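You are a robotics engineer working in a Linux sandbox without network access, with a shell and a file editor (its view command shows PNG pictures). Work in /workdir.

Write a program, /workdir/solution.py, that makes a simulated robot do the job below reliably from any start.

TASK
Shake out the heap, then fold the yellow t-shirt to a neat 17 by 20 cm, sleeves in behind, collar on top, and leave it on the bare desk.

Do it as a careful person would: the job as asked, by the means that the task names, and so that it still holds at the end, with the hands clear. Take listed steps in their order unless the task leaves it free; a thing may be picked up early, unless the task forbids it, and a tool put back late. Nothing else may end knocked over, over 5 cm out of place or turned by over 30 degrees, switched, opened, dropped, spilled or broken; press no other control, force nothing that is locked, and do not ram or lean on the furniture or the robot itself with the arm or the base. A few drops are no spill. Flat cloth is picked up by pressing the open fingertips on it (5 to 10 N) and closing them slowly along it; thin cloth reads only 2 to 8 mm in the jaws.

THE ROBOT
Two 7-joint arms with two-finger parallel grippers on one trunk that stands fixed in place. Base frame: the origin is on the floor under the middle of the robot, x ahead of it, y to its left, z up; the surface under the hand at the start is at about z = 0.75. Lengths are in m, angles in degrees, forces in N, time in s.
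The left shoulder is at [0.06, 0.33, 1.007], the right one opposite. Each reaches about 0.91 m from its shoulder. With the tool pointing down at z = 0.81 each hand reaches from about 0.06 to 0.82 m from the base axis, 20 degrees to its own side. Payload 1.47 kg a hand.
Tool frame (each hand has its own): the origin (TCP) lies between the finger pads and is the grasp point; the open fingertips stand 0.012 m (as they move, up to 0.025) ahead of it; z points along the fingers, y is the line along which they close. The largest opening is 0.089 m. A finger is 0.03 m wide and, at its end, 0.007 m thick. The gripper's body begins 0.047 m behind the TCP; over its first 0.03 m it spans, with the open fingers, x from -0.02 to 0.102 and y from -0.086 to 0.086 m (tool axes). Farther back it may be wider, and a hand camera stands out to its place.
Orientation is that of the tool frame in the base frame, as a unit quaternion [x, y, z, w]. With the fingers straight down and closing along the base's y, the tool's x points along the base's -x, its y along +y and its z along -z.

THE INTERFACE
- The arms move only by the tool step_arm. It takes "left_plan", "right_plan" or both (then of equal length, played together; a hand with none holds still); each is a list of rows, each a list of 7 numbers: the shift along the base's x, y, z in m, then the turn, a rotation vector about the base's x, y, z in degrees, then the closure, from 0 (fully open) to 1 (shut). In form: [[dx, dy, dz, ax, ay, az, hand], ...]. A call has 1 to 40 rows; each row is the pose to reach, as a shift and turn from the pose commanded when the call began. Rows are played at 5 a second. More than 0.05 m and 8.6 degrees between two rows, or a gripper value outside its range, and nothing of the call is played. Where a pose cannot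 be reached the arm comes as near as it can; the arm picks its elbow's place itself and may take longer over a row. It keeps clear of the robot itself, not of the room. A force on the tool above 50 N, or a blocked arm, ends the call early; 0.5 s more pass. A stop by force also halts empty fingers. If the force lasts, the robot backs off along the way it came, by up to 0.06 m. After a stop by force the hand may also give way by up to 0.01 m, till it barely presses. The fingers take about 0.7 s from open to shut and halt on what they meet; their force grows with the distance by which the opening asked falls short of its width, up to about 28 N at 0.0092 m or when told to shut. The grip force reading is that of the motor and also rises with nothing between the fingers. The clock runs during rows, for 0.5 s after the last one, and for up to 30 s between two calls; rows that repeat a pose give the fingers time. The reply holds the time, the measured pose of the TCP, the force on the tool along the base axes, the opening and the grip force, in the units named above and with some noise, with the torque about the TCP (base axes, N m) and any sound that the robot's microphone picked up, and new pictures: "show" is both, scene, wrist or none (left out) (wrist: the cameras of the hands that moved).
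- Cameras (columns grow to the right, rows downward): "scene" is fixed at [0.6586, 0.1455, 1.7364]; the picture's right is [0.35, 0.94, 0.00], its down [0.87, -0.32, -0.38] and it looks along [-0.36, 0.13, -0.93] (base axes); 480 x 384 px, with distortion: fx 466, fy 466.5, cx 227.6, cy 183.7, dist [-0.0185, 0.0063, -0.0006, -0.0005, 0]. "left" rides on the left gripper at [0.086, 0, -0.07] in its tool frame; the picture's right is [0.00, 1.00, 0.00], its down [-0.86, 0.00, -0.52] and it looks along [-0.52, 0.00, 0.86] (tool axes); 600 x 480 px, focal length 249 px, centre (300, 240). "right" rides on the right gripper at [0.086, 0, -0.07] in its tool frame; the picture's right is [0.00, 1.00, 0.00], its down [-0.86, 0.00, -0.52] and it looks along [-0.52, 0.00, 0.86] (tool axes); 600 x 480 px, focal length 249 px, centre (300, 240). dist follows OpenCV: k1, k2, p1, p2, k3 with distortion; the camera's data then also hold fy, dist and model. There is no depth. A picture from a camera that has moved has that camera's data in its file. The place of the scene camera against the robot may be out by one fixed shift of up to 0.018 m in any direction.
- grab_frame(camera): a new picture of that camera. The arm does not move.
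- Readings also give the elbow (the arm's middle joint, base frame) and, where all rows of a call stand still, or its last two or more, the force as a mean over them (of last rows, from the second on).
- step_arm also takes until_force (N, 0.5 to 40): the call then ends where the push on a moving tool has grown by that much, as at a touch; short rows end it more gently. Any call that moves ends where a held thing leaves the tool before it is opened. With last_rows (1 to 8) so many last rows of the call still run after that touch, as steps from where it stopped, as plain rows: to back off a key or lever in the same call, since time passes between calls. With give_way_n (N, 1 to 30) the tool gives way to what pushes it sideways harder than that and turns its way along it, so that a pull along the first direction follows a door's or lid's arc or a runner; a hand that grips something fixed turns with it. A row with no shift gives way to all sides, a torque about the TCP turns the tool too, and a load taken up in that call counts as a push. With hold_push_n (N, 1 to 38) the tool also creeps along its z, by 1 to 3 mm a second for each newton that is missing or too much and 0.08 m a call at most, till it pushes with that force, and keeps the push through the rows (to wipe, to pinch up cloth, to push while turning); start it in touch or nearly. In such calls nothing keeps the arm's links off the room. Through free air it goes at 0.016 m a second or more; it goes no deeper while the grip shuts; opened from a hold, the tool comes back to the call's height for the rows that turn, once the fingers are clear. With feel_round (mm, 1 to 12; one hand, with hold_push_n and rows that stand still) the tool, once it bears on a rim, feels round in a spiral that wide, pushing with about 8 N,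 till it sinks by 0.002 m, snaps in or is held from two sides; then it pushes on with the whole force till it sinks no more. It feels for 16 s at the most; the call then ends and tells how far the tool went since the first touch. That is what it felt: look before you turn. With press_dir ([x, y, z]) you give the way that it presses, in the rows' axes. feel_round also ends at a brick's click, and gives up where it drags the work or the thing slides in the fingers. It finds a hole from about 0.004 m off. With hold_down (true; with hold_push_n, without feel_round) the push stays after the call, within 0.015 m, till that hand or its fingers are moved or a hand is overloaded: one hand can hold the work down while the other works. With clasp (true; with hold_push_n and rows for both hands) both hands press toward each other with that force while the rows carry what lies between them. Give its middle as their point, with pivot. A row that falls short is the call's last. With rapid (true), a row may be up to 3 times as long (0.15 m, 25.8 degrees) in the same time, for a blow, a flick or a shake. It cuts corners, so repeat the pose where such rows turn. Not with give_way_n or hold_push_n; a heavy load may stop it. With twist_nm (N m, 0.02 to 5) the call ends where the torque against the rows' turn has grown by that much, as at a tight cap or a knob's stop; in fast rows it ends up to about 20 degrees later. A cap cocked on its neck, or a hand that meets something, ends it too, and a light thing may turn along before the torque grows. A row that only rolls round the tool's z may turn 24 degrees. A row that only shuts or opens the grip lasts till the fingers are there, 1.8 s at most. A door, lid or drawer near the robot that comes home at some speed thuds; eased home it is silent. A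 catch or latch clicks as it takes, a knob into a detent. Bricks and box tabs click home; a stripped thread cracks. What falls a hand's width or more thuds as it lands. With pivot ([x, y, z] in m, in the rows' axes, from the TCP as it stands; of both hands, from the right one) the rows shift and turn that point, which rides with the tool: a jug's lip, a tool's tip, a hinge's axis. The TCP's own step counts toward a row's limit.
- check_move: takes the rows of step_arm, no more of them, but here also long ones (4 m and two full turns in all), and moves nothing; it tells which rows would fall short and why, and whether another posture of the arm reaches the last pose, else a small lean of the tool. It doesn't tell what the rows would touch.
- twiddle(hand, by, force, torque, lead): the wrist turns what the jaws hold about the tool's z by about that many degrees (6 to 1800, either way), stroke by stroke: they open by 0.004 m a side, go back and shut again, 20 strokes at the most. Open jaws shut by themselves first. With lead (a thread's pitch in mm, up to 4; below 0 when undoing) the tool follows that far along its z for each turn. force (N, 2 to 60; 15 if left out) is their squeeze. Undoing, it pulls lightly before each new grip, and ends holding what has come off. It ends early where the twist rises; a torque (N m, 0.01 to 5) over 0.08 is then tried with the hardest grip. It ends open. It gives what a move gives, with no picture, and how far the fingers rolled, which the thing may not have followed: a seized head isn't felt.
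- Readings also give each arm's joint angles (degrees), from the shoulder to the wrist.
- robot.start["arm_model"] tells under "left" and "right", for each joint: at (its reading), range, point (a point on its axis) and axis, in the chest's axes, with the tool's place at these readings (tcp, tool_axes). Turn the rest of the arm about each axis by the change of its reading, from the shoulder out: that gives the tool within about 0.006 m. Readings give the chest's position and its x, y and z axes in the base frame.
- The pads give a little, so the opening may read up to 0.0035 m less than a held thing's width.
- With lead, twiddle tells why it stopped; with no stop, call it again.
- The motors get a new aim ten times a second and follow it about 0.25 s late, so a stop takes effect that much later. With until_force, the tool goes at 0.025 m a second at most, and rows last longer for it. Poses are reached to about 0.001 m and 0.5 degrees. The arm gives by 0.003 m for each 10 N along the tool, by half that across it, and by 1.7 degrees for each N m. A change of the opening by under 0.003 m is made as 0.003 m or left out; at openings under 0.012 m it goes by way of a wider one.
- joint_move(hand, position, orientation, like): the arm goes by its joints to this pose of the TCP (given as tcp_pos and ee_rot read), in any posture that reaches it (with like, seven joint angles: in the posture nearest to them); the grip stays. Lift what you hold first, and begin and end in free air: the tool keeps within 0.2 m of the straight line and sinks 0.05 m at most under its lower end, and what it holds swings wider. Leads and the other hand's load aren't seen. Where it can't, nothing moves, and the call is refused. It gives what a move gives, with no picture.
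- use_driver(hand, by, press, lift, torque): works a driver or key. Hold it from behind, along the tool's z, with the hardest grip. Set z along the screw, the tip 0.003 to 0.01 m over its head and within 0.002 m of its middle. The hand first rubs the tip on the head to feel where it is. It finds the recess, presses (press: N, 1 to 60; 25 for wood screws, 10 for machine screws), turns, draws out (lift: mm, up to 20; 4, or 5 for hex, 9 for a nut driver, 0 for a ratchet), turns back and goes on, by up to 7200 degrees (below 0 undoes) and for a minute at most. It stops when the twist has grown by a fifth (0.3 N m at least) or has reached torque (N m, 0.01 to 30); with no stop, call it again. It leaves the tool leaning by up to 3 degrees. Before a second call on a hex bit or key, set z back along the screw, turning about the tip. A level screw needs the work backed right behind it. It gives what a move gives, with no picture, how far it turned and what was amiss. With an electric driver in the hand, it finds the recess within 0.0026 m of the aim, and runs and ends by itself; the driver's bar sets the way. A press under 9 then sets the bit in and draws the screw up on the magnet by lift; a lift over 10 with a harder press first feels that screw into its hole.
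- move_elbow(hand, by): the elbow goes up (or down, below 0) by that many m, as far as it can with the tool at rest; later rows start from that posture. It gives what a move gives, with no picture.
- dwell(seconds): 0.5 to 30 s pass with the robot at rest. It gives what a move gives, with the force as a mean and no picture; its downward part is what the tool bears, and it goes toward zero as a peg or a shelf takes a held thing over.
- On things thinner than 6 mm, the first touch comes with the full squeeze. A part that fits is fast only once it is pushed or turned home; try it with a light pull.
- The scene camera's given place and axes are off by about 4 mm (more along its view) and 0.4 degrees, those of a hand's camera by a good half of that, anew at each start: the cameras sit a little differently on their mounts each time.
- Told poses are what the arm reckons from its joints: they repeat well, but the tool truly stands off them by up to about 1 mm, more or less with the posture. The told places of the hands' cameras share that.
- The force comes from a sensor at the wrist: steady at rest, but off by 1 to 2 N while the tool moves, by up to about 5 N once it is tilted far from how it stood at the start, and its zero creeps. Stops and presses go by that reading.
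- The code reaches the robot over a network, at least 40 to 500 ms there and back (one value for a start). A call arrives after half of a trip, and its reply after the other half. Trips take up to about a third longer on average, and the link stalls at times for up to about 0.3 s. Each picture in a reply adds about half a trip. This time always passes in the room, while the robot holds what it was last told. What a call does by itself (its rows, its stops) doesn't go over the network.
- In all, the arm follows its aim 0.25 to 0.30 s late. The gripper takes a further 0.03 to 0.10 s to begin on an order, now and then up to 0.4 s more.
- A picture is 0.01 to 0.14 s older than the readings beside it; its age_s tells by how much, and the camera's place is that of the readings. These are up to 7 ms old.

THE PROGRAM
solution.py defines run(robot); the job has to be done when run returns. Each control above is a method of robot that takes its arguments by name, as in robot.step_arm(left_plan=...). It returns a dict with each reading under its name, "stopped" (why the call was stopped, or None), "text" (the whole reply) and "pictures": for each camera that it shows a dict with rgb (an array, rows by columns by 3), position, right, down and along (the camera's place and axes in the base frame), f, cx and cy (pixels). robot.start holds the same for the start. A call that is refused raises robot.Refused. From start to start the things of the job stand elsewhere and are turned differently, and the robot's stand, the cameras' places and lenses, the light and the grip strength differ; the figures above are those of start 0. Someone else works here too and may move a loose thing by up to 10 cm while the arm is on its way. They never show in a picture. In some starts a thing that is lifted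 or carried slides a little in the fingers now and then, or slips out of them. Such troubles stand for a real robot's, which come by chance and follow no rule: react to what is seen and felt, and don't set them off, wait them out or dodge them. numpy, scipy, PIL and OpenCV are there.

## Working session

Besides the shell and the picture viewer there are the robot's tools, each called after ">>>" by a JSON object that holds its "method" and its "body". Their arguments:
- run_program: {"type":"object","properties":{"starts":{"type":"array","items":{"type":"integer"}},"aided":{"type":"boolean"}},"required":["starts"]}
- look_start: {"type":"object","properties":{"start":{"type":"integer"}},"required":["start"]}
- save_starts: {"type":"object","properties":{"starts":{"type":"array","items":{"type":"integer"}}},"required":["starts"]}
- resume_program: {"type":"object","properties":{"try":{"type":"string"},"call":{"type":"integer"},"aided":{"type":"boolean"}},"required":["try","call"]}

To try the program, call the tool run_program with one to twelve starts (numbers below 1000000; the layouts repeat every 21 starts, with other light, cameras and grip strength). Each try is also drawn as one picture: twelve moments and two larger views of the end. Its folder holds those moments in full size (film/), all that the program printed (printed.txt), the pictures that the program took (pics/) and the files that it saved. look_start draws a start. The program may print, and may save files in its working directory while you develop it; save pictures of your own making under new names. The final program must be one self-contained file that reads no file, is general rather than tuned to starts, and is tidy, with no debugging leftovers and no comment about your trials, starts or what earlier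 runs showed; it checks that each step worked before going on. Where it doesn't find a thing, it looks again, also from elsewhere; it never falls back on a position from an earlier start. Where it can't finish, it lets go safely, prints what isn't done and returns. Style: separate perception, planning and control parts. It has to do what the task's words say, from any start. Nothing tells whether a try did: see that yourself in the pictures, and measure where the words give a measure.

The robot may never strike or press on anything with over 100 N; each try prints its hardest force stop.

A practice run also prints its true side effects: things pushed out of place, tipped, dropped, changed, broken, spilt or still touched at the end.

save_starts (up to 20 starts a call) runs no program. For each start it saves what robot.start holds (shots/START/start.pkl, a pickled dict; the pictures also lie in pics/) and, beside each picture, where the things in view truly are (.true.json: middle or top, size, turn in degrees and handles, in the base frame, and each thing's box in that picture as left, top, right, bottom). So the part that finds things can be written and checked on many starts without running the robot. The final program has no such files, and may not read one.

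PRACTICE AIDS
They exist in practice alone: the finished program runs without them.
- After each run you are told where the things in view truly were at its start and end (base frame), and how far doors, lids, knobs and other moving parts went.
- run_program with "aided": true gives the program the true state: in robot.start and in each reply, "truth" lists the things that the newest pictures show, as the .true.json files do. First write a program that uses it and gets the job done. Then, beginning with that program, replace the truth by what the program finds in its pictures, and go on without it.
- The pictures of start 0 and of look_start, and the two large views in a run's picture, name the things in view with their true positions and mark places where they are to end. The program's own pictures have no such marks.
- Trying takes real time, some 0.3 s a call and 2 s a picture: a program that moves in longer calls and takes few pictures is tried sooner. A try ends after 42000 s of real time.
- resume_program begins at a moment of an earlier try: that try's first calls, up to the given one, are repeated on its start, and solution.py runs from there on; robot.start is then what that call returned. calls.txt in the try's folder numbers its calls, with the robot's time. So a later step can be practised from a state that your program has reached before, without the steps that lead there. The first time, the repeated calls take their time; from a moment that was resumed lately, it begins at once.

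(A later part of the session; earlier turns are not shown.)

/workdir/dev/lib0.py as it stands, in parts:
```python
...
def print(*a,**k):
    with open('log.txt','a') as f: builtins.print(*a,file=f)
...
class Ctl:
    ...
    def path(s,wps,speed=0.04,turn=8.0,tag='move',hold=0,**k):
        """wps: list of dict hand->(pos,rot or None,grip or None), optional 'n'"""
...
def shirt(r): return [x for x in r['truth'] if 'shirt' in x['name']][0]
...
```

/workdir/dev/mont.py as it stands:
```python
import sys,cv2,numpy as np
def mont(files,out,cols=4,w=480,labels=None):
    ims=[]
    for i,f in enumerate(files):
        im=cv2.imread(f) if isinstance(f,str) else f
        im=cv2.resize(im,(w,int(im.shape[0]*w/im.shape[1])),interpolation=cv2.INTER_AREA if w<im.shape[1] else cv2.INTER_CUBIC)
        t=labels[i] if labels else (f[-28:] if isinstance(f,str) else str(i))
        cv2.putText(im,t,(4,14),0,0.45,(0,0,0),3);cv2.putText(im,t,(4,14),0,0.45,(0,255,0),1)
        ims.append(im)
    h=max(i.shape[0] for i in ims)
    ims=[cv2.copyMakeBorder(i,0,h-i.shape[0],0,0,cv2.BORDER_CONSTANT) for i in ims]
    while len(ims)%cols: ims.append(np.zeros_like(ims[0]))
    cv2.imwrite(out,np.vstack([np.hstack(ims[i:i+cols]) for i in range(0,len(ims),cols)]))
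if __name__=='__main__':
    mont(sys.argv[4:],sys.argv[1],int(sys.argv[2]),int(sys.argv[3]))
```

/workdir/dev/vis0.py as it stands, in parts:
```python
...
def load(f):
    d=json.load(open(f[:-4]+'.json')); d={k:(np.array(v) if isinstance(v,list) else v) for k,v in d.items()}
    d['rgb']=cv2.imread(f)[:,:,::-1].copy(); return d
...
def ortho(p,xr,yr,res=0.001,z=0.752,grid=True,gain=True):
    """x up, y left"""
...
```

>>> {"method": "run_program", "body": {"starts": [211,232,253,274,295,316,337,358,379,400,421,442], "aided": true}}

```text
start 211: the program ran to its end; ended at 184 s after 56 calls; force stops 0; side effects: none; picture: runs/008_start211/film.png
truly, at the start (base frame, m): bare desk top [0.515, -0.106, 0.75], turned -90.0 degrees; yellow t-shirt middle [0.47, 0.403, 0.784], its own corners (two of the hem, then the upper outer ends) [[0.37, 0.383, 0.753], [0.462, 0.369, 0.751], [0.53, 0.324, 0.754], [0.448, 0.502, 0.751]], the middle of its top edge [0.569, 0.433, 0.761], 23% lying open
truly, at the end (base frame, m): bare desk top [0.515, -0.106, 0.75], turned -90.0 degrees; yellow t-shirt middle [0.487, 0.242, 0.766], its own corners (two of the hem, then the upper outer ends) [[0.668, 0.194, 0.752], [0.529, 0.175, 0.767], [0.38, 0.317, 0.751], [0.531, 0.283, 0.77]], the middle of its top edge [0.52, 0.258, 0.806], 33% lying open

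start 232: the program crashed; ended at 197 s after 48 calls; force stops 0; side effects: kid tee is still touched; picture: runs/008_start232/film.png
truly, at the start (base frame, m): bare desk top [0.515, -0.106, 0.75], turned -90.0 degrees; yellow t-shirt middle [0.47, 0.403, 0.784], its own corners (two of the hem, then the upper outer ends) [[0.37, 0.383, 0.753], [0.462, 0.369, 0.751], [0.53, 0.324, 0.754], [0.448, 0.502, 0.751]], the middle of its top edge [0.569, 0.433, 0.761], 23% lying open; white box middle [0.712, -0.35, 0.825], turned -93.0 degrees
truly, at the end (base frame, m): bare desk top [0.515, -0.106, 0.75], turned -90.0 degrees; yellow t-shirt middle [0.464, 0.119, 0.762], its own corners (two of the hem, then the upper outer ends) [[0.312, 0.006, 0.762], [0.342, 0.071, 0.753], [0.544, 0.081, 0.776], [0.361, 0.187, 0.774]], the middle of its top edge [0.574, 0.199, 0.763], 39% lying open
Traceback (most recent call last):
  File "solution.py", line 59, in run
    arc(c,{'left':(p,mir(p),R,R,hg(p))},1,n=8,zend=0.767)
    ~~~^^^^^^^^^^^^^^^^^^^^^^^^^^^^^^^^^^^^^^^^^^^^^^^^^^
  File "/workdir/dev/lib0.py", line 98, in arc
    return c.path(wps,tag='arc',**k)
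           ~~~~~~^^^^^^^^^^^^^^^^^^^
  File "/workdir/dev/lib0.py", line 53, in path
    r=s.step(tag,**plans,**kk)
  File "/workdir/dev/lib0.py", line 23, in step
    r=s.r.step_arm(**k); s.last=r; s.log(tag,r)
Refused: row 2 steps farther than a row can; nothing moved

start 253: the program crashed; ended at 124 s after 42 calls; force stops 0; side effects: kid tee is still touched; picture: runs/008_start253/film.png
truly, at the start (base frame, m): bare desk top [0.515, -0.106, 0.75], turned -90.0 degrees; yellow t-shirt middle [0.47, 0.403, 0.784], its own corners (two of the hem, then the upper outer ends) [[0.37, 0.383, 0.753], [0.462, 0.369, 0.751], [0.53, 0.324, 0.754], [0.448, 0.502, 0.751]], the middle of its top edge [0.569, 0.433, 0.761], 23% lying open
truly, at the end (base frame, m): bare desk top [0.515, -0.106, 0.75], turned -90.0 degrees; yellow t-shirt middle [0.53, -0.091, 0.762], its own corners (two of the hem, then the upper outer ends) [[0.313, -0.098, 0.752], [0.524, -0.13, 0.752], [0.508, -0.088, 0.751], [0.588, -0.033, 0.777]], the middle of its top edge [0.546, -0.044, 0.755], 35% lying open; thick USB cable middle [0.82, -0.134, 0.759]; white box middle [0.712, -0.35, 0.825], turned -93.0 degrees
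Traceback (most recent call last):
  File "solution.py", line 59, in run
    arc(c,{'left':(p,mir(p),R,R,hg(p))},1,n=8,zend=0.767)
    ~~~^^^^^^^^^^^^^^^^^^^^^^^^^^^^^^^^^^^^^^^^^^^^^^^^^^
  File "/workdir/dev/lib0.py", line 98, in arc
    return c.path(wps,tag='arc',**k)
           ~~~~~~^^^^^^^^^^^^^^^^^^^
  File "/workdir/dev/lib0.py", line 53, in path
    r=s.step(tag,**plans,**kk)
  File "/workdir/dev/lib0.py", line 23, in step
    r=s.r.step_arm(**k); s.last=r; s.log(tag,r)
Refused: row 3 steps farther than a row can; nothing moved

start 274: the program crashed; ended at 135 s after 42 calls; force stops 0; side effects: kid tee is still touched; picture: runs/008_start274/film.png
truly, at the start (base frame, m): bare desk top [0.515, -0.106, 0.75], turned -90.0 degrees; yellow t-shirt middle [0.47, 0.403, 0.784], its own corners (two of the hem, then the upper outer ends) [[0.37, 0.383, 0.753], [0.462, 0.369, 0.751], [0.53, 0.324, 0.754], [0.448, 0.502, 0.751]], the middle of its top edge [0.569, 0.433, 0.761], 23% lying open; white box middle [0.712, -0.35, 0.825], turned -93.0 degrees
truly, at the end (base frame, m): bare desk top [0.515, -0.106, 0.75], turned -90.0 degrees; yellow t-shirt middle [0.434, 0.131, 0.763], its own corners (two of the hem, then the upper outer ends) [[0.265, 0.066, 0.729], [0.34, 0.129, 0.769], [0.649, 0.176, 0.753], [0.31, 0.078, 0.753]], the middle of its top edge [0.517, 0.178, 0.752], 33% lying open
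Traceback (most recent call last):
  File "solution.py", line 59, in run
    arc(c,{'left':(p,mir(p),R,R,hg(p))},1,n=8,zend=0.767)
    ~~~^^^^^^^^^^^^^^^^^^^^^^^^^^^^^^^^^^^^^^^^^^^^^^^^^^
  File "/workdir/dev/lib0.py", line 98, in arc
    return c.path(wps,tag='arc',**k)
           ~~~~~~^^^^^^^^^^^^^^^^^^^
  File "/workdir/dev/lib0.py", line 53, in path
    r=s.step(tag,**plans,**kk)
  File "/workdir/dev/lib0.py", line 23, in step
    r=s.r.step_arm(**k); s.last=r; s.log(tag,r)
Refused: row 1 steps farther than a row can; nothing moved

start 295: the program crashed; ended at 96 s after 28 calls; force stops 0; side effects: none; picture: runs/008_start295/film.png
truly, at the start (base frame, m): bare desk top [0.515, -0.106, 0.75], turned -90.0 degrees; yellow t-shirt middle [0.47, 0.403, 0.784], its own corners (two of the hem, then the upper outer ends) [[0.37, 0.383, 0.753], [0.462, 0.369, 0.751], [0.53, 0.324, 0.754], [0.448, 0.502, 0.751]], the middle of its top edge [0.569, 0.433, 0.761], 23% lying open; white box middle [0.712, -0.35, 0.825], turned -93.0 degrees
truly, at the end (base frame, m): bare desk top [0.515, -0.106, 0.75], turned -90.0 degrees; yellow t-shirt middle [0.389, 0.088, 0.765], its own corners (two of the hem, then the upper outer ends) [[0.503, 0.017, 0.752], [0.516, 0.067, 0.752], [0.294, 0.14, 0.778], [0.422, 0.004, 0.757]], the middle of its top edge [0.359, 0.087, 0.785], 43% lying open; thick USB cable middle [0.82, -0.134, 0.759]; white box middle [0.712, -0.35, 0.825], turned -93.0 degrees
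Traceback (most recent call last):
  File "solution.py", line 52, in run
    pinch2(c,{hf:(far,R[hf]),hn:(near,R[hn])},mode=mode,w=0.035)
    ~~~~~~^^^^^^^^^^^^^^^^^^^^^^^^^^^^^^^^^^^^^^^^^^^^^^^^^^^^^^
  File "/workdir/dev/lib0.py", line 108, in pinch2
    c.path([{h:(tcp(h,-0.004),targets[h][1],g) for h in targets}|{'n':2}],tag='touch',until_force=3)
    ~~~~~~^^^^^^^^^^^^^^^^^^^^^^^^^^^^^^^^^^^^^^^^^^^^^^^^^^^^^^^^^^^^^^^^^^^^^^^^^^^^^^^^^^^^^^^^^^
  File "/workdir/dev/lib0.py", line 53, in path
    r=s.step(tag,**plans,**kk)
  File "/workdir/dev/lib0.py", line 23, in step
    r=s.r.step_arm(**k); s.last=r; s.log(tag,r)
Refused: row 1 steps farther than a row can; nothing moved

start 316: the program crashed; ended at 147 s after 34 calls; force stops 1, the hardest at 59 N; side effects: none; picture: runs/008_start316/film.png
truly, at the start (base frame, m): bare desk top [0.515, -0.106, 0.75], turned -90.0 degrees; yellow t-shirt middle [0.47, 0.403, 0.784], its own corners (two of the hem, then the upper outer ends) [[0.37, 0.383, 0.753], [0.462, 0.369, 0.751], [0.53, 0.324, 0.754], [0.448, 0.502, 0.751]], the middle of its top edge [0.569, 0.433, 0.761], 23% lying open; white box middle [0.712, -0.35, 0.825], turned -93.0 degrees
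truly, at the end (base frame, m): bare desk top [0.515, -0.106, 0.75], turned -90.0 degrees; yellow t-shirt middle [0.467, 0.098, 0.769], its own corners (two of the hem, then the upper outer ends) [[0.501, 0.079, 0.752], [0.397, -0.029, 0.76], [0.579, 0.156, 0.757], [0.444, 0.113, 0.757]], the middle of its top edge [0.502, 0.157, 0.758], 28% lying open; thick USB cable middle [0.82, -0.134, 0.759]; white box middle [0.712, -0.35, 0.825], turned -93.0 degrees
Traceback (most recent call last):
  File "solution.py", line 52, in run
    pinch2(c,{hf:(far,R[hf]),hn:(near,R[hn])},mode=mode,w=0.035)
    ~~~~~~^^^^^^^^^^^^^^^^^^^^^^^^^^^^^^^^^^^^^^^^^^^^^^^^^^^^^^
  File "/workdir/dev/lib0.py", line 108, in pinch2
    c.path([{h:(tcp(h,-0.004),targets[h][1],g) for h in targets}|{'n':2}],tag='touch',until_force=3)
    ~~~~~~^^^^^^^^^^^^^^^^^^^^^^^^^^^^^^^^^^^^^^^^^^^^^^^^^^^^^^^^^^^^^^^^^^^^^^^^^^^^^^^^^^^^^^^^^^
  File "/workdir/dev/lib0.py", line 53, in path
    r=s.step(tag,**plans,**kk)
  File "/workdir/dev/lib0.py", line 23, in step
    r=s.r.step_arm(**k); s.last=r; s.log(tag,r)
Refused: row 1 steps farther than a row can; nothing moved

start 337: the program crashed; ended at 109 s after 30 calls; force stops 0; side effects: kid tee is still touched; picture: runs/008_start337/film.png
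truly, at the start (base frame, m): bare desk top [0.515, -0.106, 0.75], turned -90.0 degrees; yellow t-shirt middle [0.47, 0.403, 0.784], its own corners (two of the hem, then the upper outer ends) [[0.37, 0.383, 0.753], [0.462, 0.369, 0.751], [0.53, 0.324, 0.754], [0.448, 0.502, 0.751]], the middle of its top edge [0.569, 0.433, 0.761], 23% lying open; white box middle [0.712, -0.35, 0.825], turned -93.0 degrees
truly, at the end (base frame, m): bare desk top [0.515, -0.106, 0.75], turned -90.0 degrees; yellow t-shirt middle [0.497, 0.199, 0.764], its own corners (two of the hem, then the upper outer ends) [[0.665, 0.165, 0.752], [0.597, 0.144, 0.755], [0.376, 0.151, 0.779], [0.617, 0.266, 0.751]], the middle of its top edge [0.402, 0.258, 0.753], 38% lying open; thick USB cable middle [0.82, -0.134, 0.759]
Traceback (most recent call last):
  File "solution.py", line 53, in run
    arc(c,{hf:(far,mir(far),R[hf],R[hf],hg(far)),hn:(near,mir(near),R[hn],R[hn],hg(near))},1,n=10,zend=0.767)
    ~~~^^^^^^^^^^^^^^^^^^^^^^^^^^^^^^^^^^^^^^^^^^^^^^^^^^^^^^^^^^^^^^^^^^^^^^^^^^^^^^^^^^^^^^^^^^^^^^^^^^^^^^
  File "/workdir/dev/lib0.py", line 98, in arc
    return c.path(wps,tag='arc',**k)
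           ~~~~~~^^^^^^^^^^^^^^^^^^^
  File "/workdir/dev/lib0.py", line 53, in path
    r=s.step(tag,**plans,**kk)
  File "/workdir/dev/lib0.py", line 23, in step
    r=s.r.step_arm(**k); s.last=r; s.log(tag,r)
Refused: row 1 steps farther than a row can; nothing moved

start 358: the program crashed; ended at 125 s after 34 calls; force stops 0; side effects: none; picture: runs/008_start358/film.png
truly, at the start (base frame, m): bare desk top [0.515, -0.106, 0.75], turned -90.0 degrees; yellow t-shirt middle [0.47, 0.403, 0.784], its own corners (two of the hem, then the upper outer ends) [[0.37, 0.383, 0.753], [0.462, 0.369, 0.751], [0.53, 0.324, 0.754], [0.448, 0.502, 0.751]], the middle of its top edge [0.569, 0.433, 0.761], 23% lying open; white box middle [0.712, -0.35, 0.825], turned -93.0 degrees; thick USB cable middle [0.82, -0.134, 0.759]
truly, at the end (base frame, m): bare desk top [0.515, -0.106, 0.75], turned -90.0 degrees; yellow t-shirt middle [0.449, 0.044, 0.765], its own corners (two of the hem, then the upper outer ends) [[0.499, 0.012, 0.751], [0.393, -0.045, 0.752], [0.451, 0.04, 0.787], [0.603, 0.041, 0.751]], the middle of its top edge [0.539, 0.05, 0.769], 32% lying open; white box middle [0.712, -0.35, 0.825], turned -93.0 degrees; thick USB cable middle [0.82, -0.134, 0.759]
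Traceback (most recent call last):
  File "solution.py", line 52, in run
    pinch2(c,{hf:(far,R[hf]),hn:(near,R[hn])},mode=mode,w=0.035)
    ~~~~~~^^^^^^^^^^^^^^^^^^^^^^^^^^^^^^^^^^^^^^^^^^^^^^^^^^^^^^
  File "/workdir/dev/lib0.py", line 108, in pinch2
    c.path([{h:(tcp(h,-0.004),targets[h][1],g) for h in targets}|{'n':2}],tag='touch',until_force=3)
    ~~~~~~^^^^^^^^^^^^^^^^^^^^^^^^^^^^^^^^^^^^^^^^^^^^^^^^^^^^^^^^^^^^^^^^^^^^^^^^^^^^^^^^^^^^^^^^^^
  File "/workdir/dev/lib0.py", line 53, in path
    r=s.step(tag,**plans,**kk)
  File "/workdir/dev/lib0.py", line 23, in step
    r=s.r.step_arm(**k); s.last=r; s.log(tag,r)
Refused: row 1 steps farther than a row can; nothing moved

start 379: the program crashed; ended at 135 s after 42 calls; force stops 0; side effects: none; picture: runs/008_start379/film.png
truly, at the start (base frame, m): bare desk top [0.515, -0.106, 0.75], turned -90.0 degrees; yellow t-shirt middle [0.47, 0.403, 0.784], its own corners (two of the hem, then the upper outer ends) [[0.37, 0.383, 0.753], [0.462, 0.369, 0.751], [0.53, 0.324, 0.754], [0.448, 0.502, 0.751]], the middle of its top edge [0.569, 0.433, 0.761], 23% lying open; white box middle [0.712, -0.35, 0.825], turned -93.0 degrees
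truly, at the end (base frame, m): bare desk top [0.515, -0.106, 0.75], turned -90.0 degrees; yellow t-shirt middle [0.54, 0.11, 0.761], its own corners (two of the hem, then the upper outer ends) [[0.372, 0.093, 0.756], [0.535, 0.002, 0.759], [0.457, -0.017, 0.754], [0.672, 0.174, 0.752]], the middle of its top edge [0.5, 0.206, 0.755], 44% lying open; thick USB cable middle [0.82, -0.134, 0.759]
Traceback (most recent call last):
  File "solution.py", line 59, in run
    arc(c,{'left':(p,mir(p),R,R,hg(p))},1,n=8,zend=0.767)
    ~~~^^^^^^^^^^^^^^^^^^^^^^^^^^^^^^^^^^^^^^^^^^^^^^^^^^
  File "/workdir/dev/lib0.py", line 98, in arc
    return c.path(wps,tag='arc',**k)
           ~~~~~~^^^^^^^^^^^^^^^^^^^
  File "/workdir/dev/lib0.py", line 53, in path
    r=s.step(tag,**plans,**kk)
  File "/workdir/dev/lib0.py", line 23, in step
    r=s.r.step_arm(**k); s.last=r; s.log(tag,r)
Refused: row 1 steps farther than a row can; nothing moved

start 400: the program crashed; ended at 162 s after 42 calls; force stops 0; side effects: kid tee is still touched; picture: runs/008_start400/film.png
truly, at the start (base frame, m): bare desk top [0.515, -0.106, 0.75], turned -90.0 degrees; yellow t-shirt middle [0.47, 0.403, 0.784], its own corners (two of the hem, then the upper outer ends) [[0.37, 0.383, 0.753], [0.462, 0.369, 0.751], [0.53, 0.324, 0.754], [0.448, 0.502, 0.751]], the middle of its top edge [0.569, 0.433, 0.761], 23% lying open; white box middle [0.712, -0.35, 0.825], turned -93.0 degrees; thick USB cable middle [0.82, -0.134, 0.759]
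truly, at the end (base frame, m): bare desk top [0.515, -0.106, 0.75], turned -90.0 degrees; yellow t-shirt middle [0.449, 0.066, 0.765], its own corners (two of the hem, then the upper outer ends) [[0.533, 0.048, 0.775], [0.574, 0.096, 0.761], [0.431, 0.151, 0.768], [0.51, 0.046, 0.768]], the middle of its top edge [0.332, 0.005, 0.756], 39% lying open; thick USB cable middle [0.82, -0.134, 0.759]; white box middle [0.712, -0.35, 0.825], turned -93.0 degrees
Traceback (most recent call last):
  File "solution.py", line 59, in run
    arc(c,{'left':(p,mir(p),R,R,hg(p))},1,n=8,zend=0.767)
    ~~~^^^^^^^^^^^^^^^^^^^^^^^^^^^^^^^^^^^^^^^^^^^^^^^^^^
  File "/workdir/dev/lib0.py", line 98, in arc
    return c.path(wps,tag='arc',**k)
           ~~~~~~^^^^^^^^^^^^^^^^^^^
  File "/workdir/dev/lib0.py", line 53, in path
    r=s.step(tag,**plans,**kk)
  File "/workdir/dev/lib0.py", line 23, in step
    r=s.r.step_arm(**k); s.last=r; s.log(tag,r)
Refused: row 1 steps farther than a row can; nothing moved

start 421: the program crashed; ended at 91 s after 30 calls; force stops 0; side effects: none; picture: runs/008_start421/film.png
truly, at the start (base frame, m): bare desk top [0.515, -0.106, 0.75], turned -90.0 degrees; yellow t-shirt middle [0.47, 0.403, 0.784], its own corners (two of the hem, then the upper outer ends) [[0.37, 0.383, 0.753], [0.462, 0.369, 0.751], [0.53, 0.324, 0.754], [0.448, 0.502, 0.751]], the middle of its top edge [0.569, 0.433, 0.761], 23% lying open; white box middle [0.712, -0.35, 0.825], turned -93.0 degrees
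truly, at the end (base frame, m): bare desk top [0.515, -0.106, 0.75], turned -90.0 degrees; yellow t-shirt middle [0.492, 0.196, 0.772], its own corners (two of the hem, then the upper outer ends) [[0.517, 0.154, 0.755], [0.555, 0.14, 0.752], [0.536, 0.21, 0.811], [0.525, 0.275, 0.76]], the middle of its top edge [0.453, 0.215, 0.763], 33% lying open
Traceback (most recent call last):
  File "solution.py", line 59, in run
    arc(c,{'left':(p,mir(p),R,R,hg(p))},1,n=8,zend=0.767)
    ~~~^^^^^^^^^^^^^^^^^^^^^^^^^^^^^^^^^^^^^^^^^^^^^^^^^^
  File "/workdir/dev/lib0.py", line 98, in arc
    return c.path(wps,tag='arc',**k)
           ~~~~~~^^^^^^^^^^^^^^^^^^^
  File "/workdir/dev/lib0.py", line 53, in path
    r=s.step(tag,**plans,**kk)
  File "/workdir/dev/lib0.py", line 23, in step
    r=s.r.step_arm(**k); s.last=r; s.log(tag,r)
Refused: row 1 steps farther than a row can; nothing moved

start 442: the program crashed; ended at 143 s after 42 calls; force stops 0; side effects: kid tee is still touched; picture: runs/008_start442/film.png
truly, at the start (base frame, m): bare desk top [0.515, -0.106, 0.75], turned -90.0 degrees; yellow t-shirt middle [0.47, 0.403, 0.784], its own corners (two of the hem, then the upper outer ends) [[0.37, 0.383, 0.753], [0.462, 0.369, 0.751], [0.53, 0.324, 0.754], [0.448, 0.502, 0.751]], the middle of its top edge [0.569, 0.433, 0.761], 23% lying open; white box middle [0.712, -0.35, 0.825], turned -93.0 degrees; thick USB cable middle [0.82, -0.134, 0.759]
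truly, at the end (base frame, m): bare desk top [0.515, -0.106, 0.75], turned -90.0 degrees; yellow t-shirt middle [0.47, -0.036, 0.762], its own corners (two of the hem, then the upper outer ends) [[0.323, -0.121, 0.757], [0.278, -0.043, 0.757], [0.491, -0.09, 0.764], [0.58, -0.022, 0.775]], the middle of its top edge [0.608, 0.058, 0.752], 38% lying open; thick USB cable middle [0.82, -0.134, 0.759]; battery charger plug middle [0.889, -0.151, 0.755], turned 100.0 degrees; white box middle [0.712, -0.35, 0.825], turned -93.0 degrees; battery charger cord middle [0.921, -0.098, 0.761]; thick USB cable USB-A plug middle [0.936, -0.19, 0.784], turned -45.0 degrees; battery charger middle [0.943, -0.181, 0.765], turned 178.0 degrees
Traceback (most recent call last):
  File "solution.py", line 59, in run
    arc(c,{'left':(p,mir(p),R,R,hg(p))},1,n=8,zend=0.767)
    ~~~^^^^^^^^^^^^^^^^^^^^^^^^^^^^^^^^^^^^^^^^^^^^^^^^^^
  File "/workdir/dev/lib0.py", line 98, in arc
    return c.path(wps,tag='arc',**k)
           ~~~~~~^^^^^^^^^^^^^^^^^^^
  File "/workdir/dev/lib0.py", line 53, in path
    r=s.step(tag,**plans,**kk)
  File "/workdir/dev/lib0.py", line 23, in step
    r=s.r.step_arm(**k); s.last=r; s.log(tag,r)
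Refused: row 2 steps farther than a row can; nothing moved
```

```bash
cd /workdir; cat > dev/sum8.py <<'E'
import re,glob,sys
sys.path.insert(0,'dev')
from vis0 import *
from mont import mont
ims=[];lab=[]
for s in [211, 232, 253, 274, 295, 316, 337, 358, 379, 400, 421, 442]:
    d=f'runs/008_start{s}'; L=open(d+'/log.txt').read().split('\n')
    out=[L[0]]; pt=0
    for l in L:
        m=re.match(r'\[\s*([\d.]+)\] (\w+) t=([\d.]+) stop=(.*?) l:.*? w([\d.]+) g([\d.]+) r:.*? w([\d.]+) g([\d.]+)',l)
        if m:
            if m[2] in('close','shake'): out.append(f"{m[2][0]}({float(m[3])-pt:.1f}s {float(m[5])*1000:.1f}/{float(m[6]):.0f} {float(m[7])*1000:.1f}/{float(m[8]):.0f})")
            elif m[4] and m[2]!='touch': out.append(m[4][:60])
            pt=float(m[3]); rt=m[1]
    print(s,*out[:7],'real',rt,'sim',pt)
    fs=[f for f in sorted(glob.glob(d+'/pics/*left.png')) if abs(json.load(open(f[:-4]+'.json'))['position'][1]-0.15)<0.01]
    for f in fs[:2]: ims.append(ortho(load(f),(0.27,0.75),(-0.2,0.45),0.002,grid=False)); lab.append(f'{s} '+L[0][4:])
mont(ims,'dev/m1.png',6,325,lab)
E
python3 dev/sum8.py; cat runs/008_*/log.txt | grep TEXT | cut -c1-200 | sed 's/[0-9]\+/N/g' | sort | uniq -c | sort -rn | head
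```

```text
211 VAR 0 hold 10 0 0 c(7.3s 3.5/4 88.8/0) s(1.7s 1.9/23 88.8/0) c(5.3s 2.9/23 4.0/23) stopped in row 11 (left hand): the held thing left the tool; s(2.1s 0.0/18 3.5/23) c(7.9s 5.6/5 0.0/18) real 1743.0 sim 183.6
232 VAR 1 plain 25 0 0 c(7.7s 3.7/3 88.8/0) s(1.9s 1.9/28 88.8/0) c(21.4s 1.1/0 3.0/7) s(3.1s 0.0/23 3.0/7) c(12.4s 3.3/9 0.0/22) s(2.4s 3.3/9 0.0/22) real 1807.0 sim 196.0
253 VAR 2 hold 40 1 0 c(3.0s 2.1/28 88.9/0) s(1.6s 2.1/28 88.9/0) c(7.5s 0.0/23 3.1/4) s(2.7s 0.0/22 3.1/3) c(2.4s 0.0/23 0.0/23) s(2.9s 0.0/22 0.0/23) real 1169.2 sim 123.8
274 VAR 3 plain 10 1 0 c(7.4s 2.9/6 88.7/0) s(1.6s 2.9/6 88.7/0) c(21.2s 2.3/8 2.3/3) s(2.0s 2.0/21 3.5/5) c(3.3s 5.2/21 0.0/17) s(2.7s 4.9/21 0.0/17) real 1423.8 sim 134.3
295 VAR 4 hold 25 0 1 c(11.4s 3.3/6 88.9/0) s(1.4s 2.9/5 88.9/0) c(7.6s 5.3/4 2.9/28) s(1.9s 2.0/28 4.8/28) stopped in row 17 (right hand): the held thing left the tool c(7.2s 2.0/28 2.4/28) real 1050.8 sim 95.9
316 VAR 5 plain 40 0 1 c(2.9s 2.0/28 88.8/0) s(1.5s 2.0/28 88.8/0) c(21.3s 5.3/4 2.5/28) stopped in row 14 (right hand): the held thing left the tool s(2.6s 2.5/28 0.0/22) c(12.4s 4.8/28 1.7/28) real 1622.8 sim 146.3
337 VAR 6 hold 10 1 1 c(7.3s 4.0/4 88.8/0) s(1.7s 1.9/27 88.8/0) c(11.7s 4.3/4 3.6/28) s(2.1s 4.0/28 4.0/28) c(7.3s 4.8/6 0.0/23) s(2.1s 4.8/6 0.0/23) real 1153.4 sim 108.2
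358 VAR 7 plain 25 1 1 c(7.5s 4.0/4 88.7/0) s(1.6s 1.9/28 88.7/0) c(16.7s 0.0/23 3.7/4) s(2.7s 0.0/22 3.7/4) c(7.2s 0.0/23 4.3/5) s(3.2s 0.0/23 2.8/28) real 1348.3 sim 124.9
379 VAR 8 hold 40 0 0 c(2.7s 2.1/28 88.8/0) s(1.4s 2.1/28 88.8/0) c(7.8s 5.3/7 2.8/28) stopped in row 14 (left hand): the held thing left the tool; s(2.7s 0.0/23 2.1/28) c(11.9s 4.8/7 3.7/3) real 1282.5 sim 134.6
400 VAR 9 plain 10 0 0 c(7.7s 3.9/3 88.8/0) s(1.9s 2.1/24 88.8/0) c(21.4s 5.5/5 2.8/5) stopped in row 14 (left hand): the held thing left the tool; s(3.1s 0.0/19 2.1/24) c(3.6s 2.8/24 0.0/19) real 1652.5 sim 160.9
421 VAR 10 hold 25 1 0 c(8.3s 3.3/5 88.8/0) s(1.5s 2.0/28 88.8/0) c(7.5s 4.0/28 4.3/9) s(1.9s 4.0/28 3.3/28) c(2.7s 1.7/28 0.0/23) s(2.0s 1.7/28 0.0/23) real 945.3 sim 90.2
442 VAR 11 plain 40 1 0 c(7.3s 4.4/3 88.8/0) s(1.5s 2.1/24 88.8/0) c(21.1s 3.9/9 2.8/24) s(1.9s 2.8/24 2.8/23) c(3.5s 0.0/18 6.9/14) s(2.7s 0.0/18 6.4/14) real 1472.6 sim 142.3
     54    TEXT ["stopped in row N (left hand): the force on the tool changed by as much as was asked; the commanded pose now lies on the row's line, as far along as the tool got"]
      7    TEXT ["left hand out of reach, approached as far as the arm can: row N (row N: the arm would meet the robot's body; short by N.N m and N.N degrees)"]
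      6    TEXT ['left hand out of reach, approached as far as the arm can: row N (row N: the arm is stretched; short by N.N m and N.N degrees)']
      6    TEXT ['hardest press of base, trunk or arm so far: N N', 'stops so far: N']
      4    TEXT ["stopped in row N (right hand): the force on the tool changed by as much as was asked; the commanded pose now lies on the row's line, as far along as the tool got"]
      3    TEXT ['stopped in row N (left hand): the held thing left the tool; the commanded pose is now the measured one']
      3    TEXT ['right hand out of reach, approached as far as the arm can: row N (row N: joint N at its end (N is at the shoulder); short by N.N m and N.N degrees)']
      3    TEXT ['left hand out of reach, approached as far as the arm can: row N (row N: the arm would meet the other arm; short by N.N m and N.N degrees)', 'right hand out of reach, approached as far as t
      2    TEXT ['the left forearm leant on something, up to N N']
      2    TEXT ['stops so far: N']
```

View /workdir/dev/m1.png

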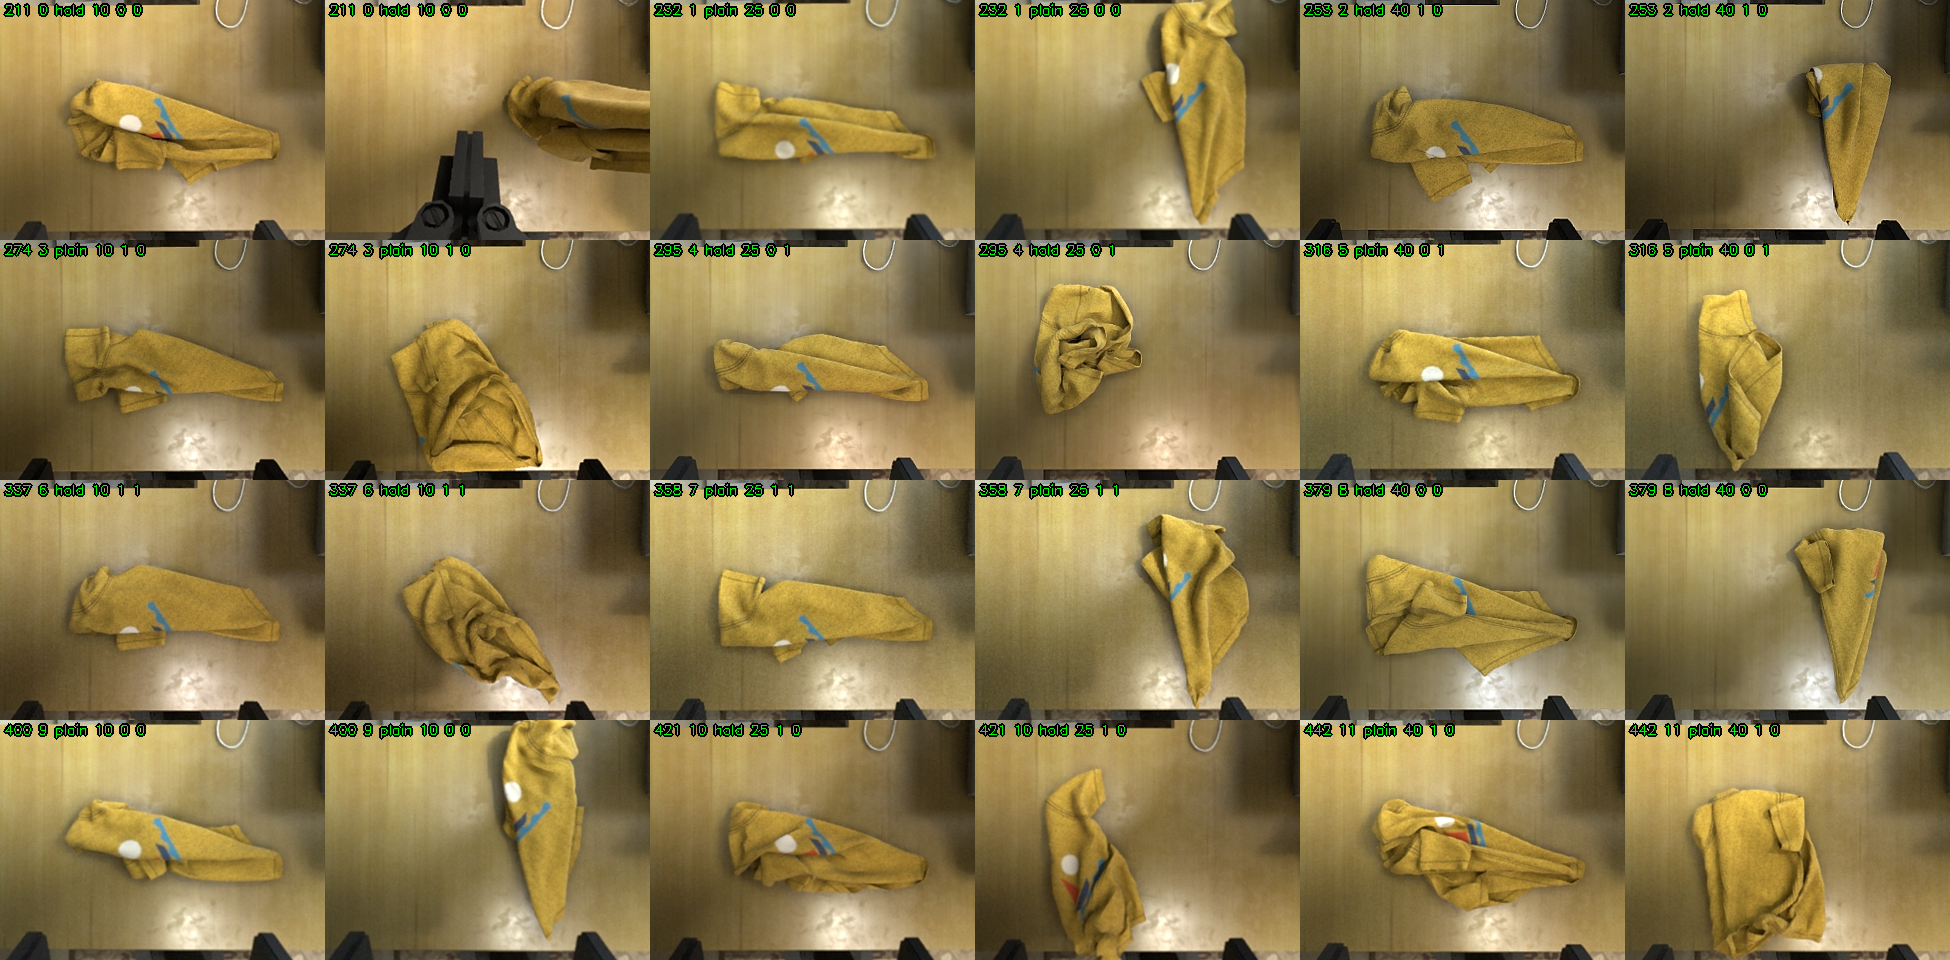

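```bash
cd /workdir
grep -h -B2 "leant\|joint . at" runs/008_*/log.txt | grep -v "^ *{" | cut -c1-220 | head -20
cat > dev/seg.py <<'E'
import cv2,numpy as np
from scipy import ndimage as ndi
def yellowness(rgb,blur=1.0):
    im=cv2.GaussianBlur(rgb.astype(np.float32),(0,0),blur)+2
    return np.log(np.sqrt(im[...,0]*im[...,1])/im[...,2]),np.log(im[...,0]/im[...,1]),im[...,1]
def disc(r): return cv2.getStructuringElement(cv2.MORPH_ELLIPSE,(2*r+1,2*r+1))
def shirt_mask(rgb,valid):
    s,rg,g=yellowness(rgb)
    s=np.where(valid,s,0).astype(np.float32)
    core=cv2.erode(cv2.GaussianBlur(s,(0,0),1.5),disc(7))
    seed=np.unravel_index(core.argmax(),core.shape); level=core[seed]
    lab,_=ndi.label(cv2.morphologyEx((s>level-0.06).astype(np.uint8),cv2.MORPH_OPEN,disc(2)))
    m=lab==lab[seed]
    level=np.median(s[m])
    d=ndi.distance_transform_edt(~m)
    ring=(d>4)&(d<25)&valid
    desk=np.median(s[ring])
    lab,_=ndi.label(cv2.morphologyEx((s>level-0.3*(level-desk)).astype(np.uint8),cv2.MORPH_OPEN,disc(1)))
    m=lab==lab[seed]
    bg=(~(cv2.dilate(m.astype(np.uint8),disc(3))>0))&valid
    w=bg.astype(np.float32); loc=cv2.GaussianBlur(np.maximum(s,desk-0.2)*w,(0,0),6)/(cv2.GaussianBlur(w,(0,0),6)+1e-6)
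    m2=m|((s>(level+loc)/2)&~bg&valid)
    return m2,s,rg,g,level,desk
E
cat > dev/t_seg.py <<'E'
import sys,glob; sys.path.insert(0,'dev')
from vis0 import *; from seg import *; from mont import mont
ims=[];lab=[]
for s in [211, 232, 253, 274, 295, 316, 337, 358, 379, 400, 421, 442]:
    d=f'runs/008_start{s}'
    fs=[f for f in sorted(glob.glob(d+'/pics/*left.png')) if abs(json.load(open(f[:-4]+'.json'))['position'][1]-0.15)<0.01]
    im=ortho(load(fs[0]),(0.30,0.73),(-0.17,0.52),0.002,grid=False,gain=False)
    m,sm,rg,g,level,desk=shirt_mask(im[:,:,::-1],np.ones(im.shape[:2],bool))
    print(s,level,desk,np.median(rg[m]),sm[~(cv2.dilate(m.astype(np.uint8),disc(5))>0)].max())
    v=np.clip(im*(235/np.percentile(im,99.5)),0,255).astype(np.uint8); v=cv2.resize(v,None,fx=2,fy=2)
    cs,_=cv2.findContours(cv2.resize(m.astype(np.uint8),None,fx=2,fy=2,interpolation=0),cv2.RETR_LIST,cv2.CHAIN_APPROX_NONE)
    cv2.drawContours(v,cs,-1,(255,0,255),1); ims.append(v)
mont(ims,'dev/m1.png',4,480)
E
python3 dev/t_seg.py
```

```text
[ 874.6] move t=101.1 stop= l:[0.4392, 0.1485, 1.119] F[0.2, 0.3, 0.0] w0.0889 g0.1 r:[0.3795, -0.22, 1.0791] F[-0.4, 0.4, -0.2] w0.0889 g0.1
   TEXT ['the left forearm leant on something, up to 8 N']
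[ 886.8] above t=104.1 stop= l:[0.5578, -0.0246, 0.7915] F[-0.5, -0.2, 2.5] w0.0351 g0.1 r:[0.3794, -0.2197, 1.0792] F[-0.1, 0.2, -0.7] w0.0889 g0.0
   TEXT ['the left forearm leant on something, up to 11 N']
--
[1086.7] above t=100.5 stop= l:[0.5863, 0.1673, 0.8474] F[-0.1, 0.0, 0.1] w0.0343 g0.0 r:[0.4139, 0.1418, 0.8645] F[0.1, 0.1, 0.0] w0.0343 g0.0
   TEXT ['right hand out of reach, approached as far as the arm can: row 12 (row 12: joint 1 at its end (1 is at the shoulder); short by 0.033 m and 1.0 degrees)']
[1092.9] touch t=103.2 stop= l:[0.5864, 0.1676, 0.8099] F[0.2, 0.1, -0.2] w0.0343 g0.1 r:[0.4144, 0.1433, 0.8534] F[0.3, -0.1, 0.1] w0.0343 g0.2
   TEXT ['right hand out of reach, approached as far as the arm can: row 1 (row 1: joint 1 at its end (1 is at the shoulder); short by 0.037 m and 1.0 degrees)']
[1153.4] close t=108.2 stop= l:[0.5921, 0.1668, 0.7845] F[-0.3, 0.8, 6.0] w0.0137 g1.6 r:[0.4168, 0.1434, 0.8426] F[0.0, 0.3, 0.0] w0.0144 g0.1
   TEXT ['right hand out of reach, approached as far as the arm can: row 3 (row 3: joint 1 at its end (1 is at the shoulder); short by 0.0 m and 0.0 degrees)']
--
[1197.9] move t=111.1 stop=stopped in row 9 (left hand): the arm was blocked; the commanded pose  l:[0.4374, 0.1074, 1.0753] F[0.0, 0.2, 0.5] w0.0888 g0.0 r:[0.3804, -0.2207, 1.0795] F[-0.1, 0.0, 0.1] w0.0888 g0.0
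   TEXT ['the left forearm leant on something, up to 89 N', 'hardest press of base, trunk or arm so far: 88 N', 'stops so far: 1', 'stopped in row 9 (left hand): the arm was blocked; the commanded pose is now the measure
--
[1353.6] move t=130.4 stop=stopped in row 8 (left hand): the arm was blocked (forearm on somethin l:[0.4049, 0.0848, 1.0502] F[0.1, 0.5, 0.2] w0.0833 g0.0 r:[0.3804, -0.2204, 1.0796] F[0.1, 0.1, 0.3] w0.0888 g0.1
   TEXT ['the left forearm leant on something, up to 65 N', 'hardest press of base, trunk or arm so far: 88 N', 'stops so far: 2', 'stopped in row 8 (left hand): the arm was blocked (forearm on something outside); the co
211 1.0598387 0.6748848 0.23951481 0.7568348
232 1.0139632 0.64668286 0.2007233 1.2108426
253 1.0047175 0.5277059 0.2022292 1.0864711
274 1.0254986 0.5225291 0.21877928 0.9347897
295 0.97702193 0.5685745 0.22718859 1.0577061
316 1.0006652 0.52252567 0.1757201 1.1661682
337 0.95823795 0.47920758 0.21864437 0.78050655
358 0.9607923 0.49558258 0.18137226 0.67667
379 0.9114027 0.8233576 0.17036332 1.2472477
400 0.9512866 0.46740842 0.18491402 1.1212113
421 1.0511473 0.90898955 0.2397943 1.4474465
442 1.0610878 0.60571074 0.22104765 0.8943213
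```

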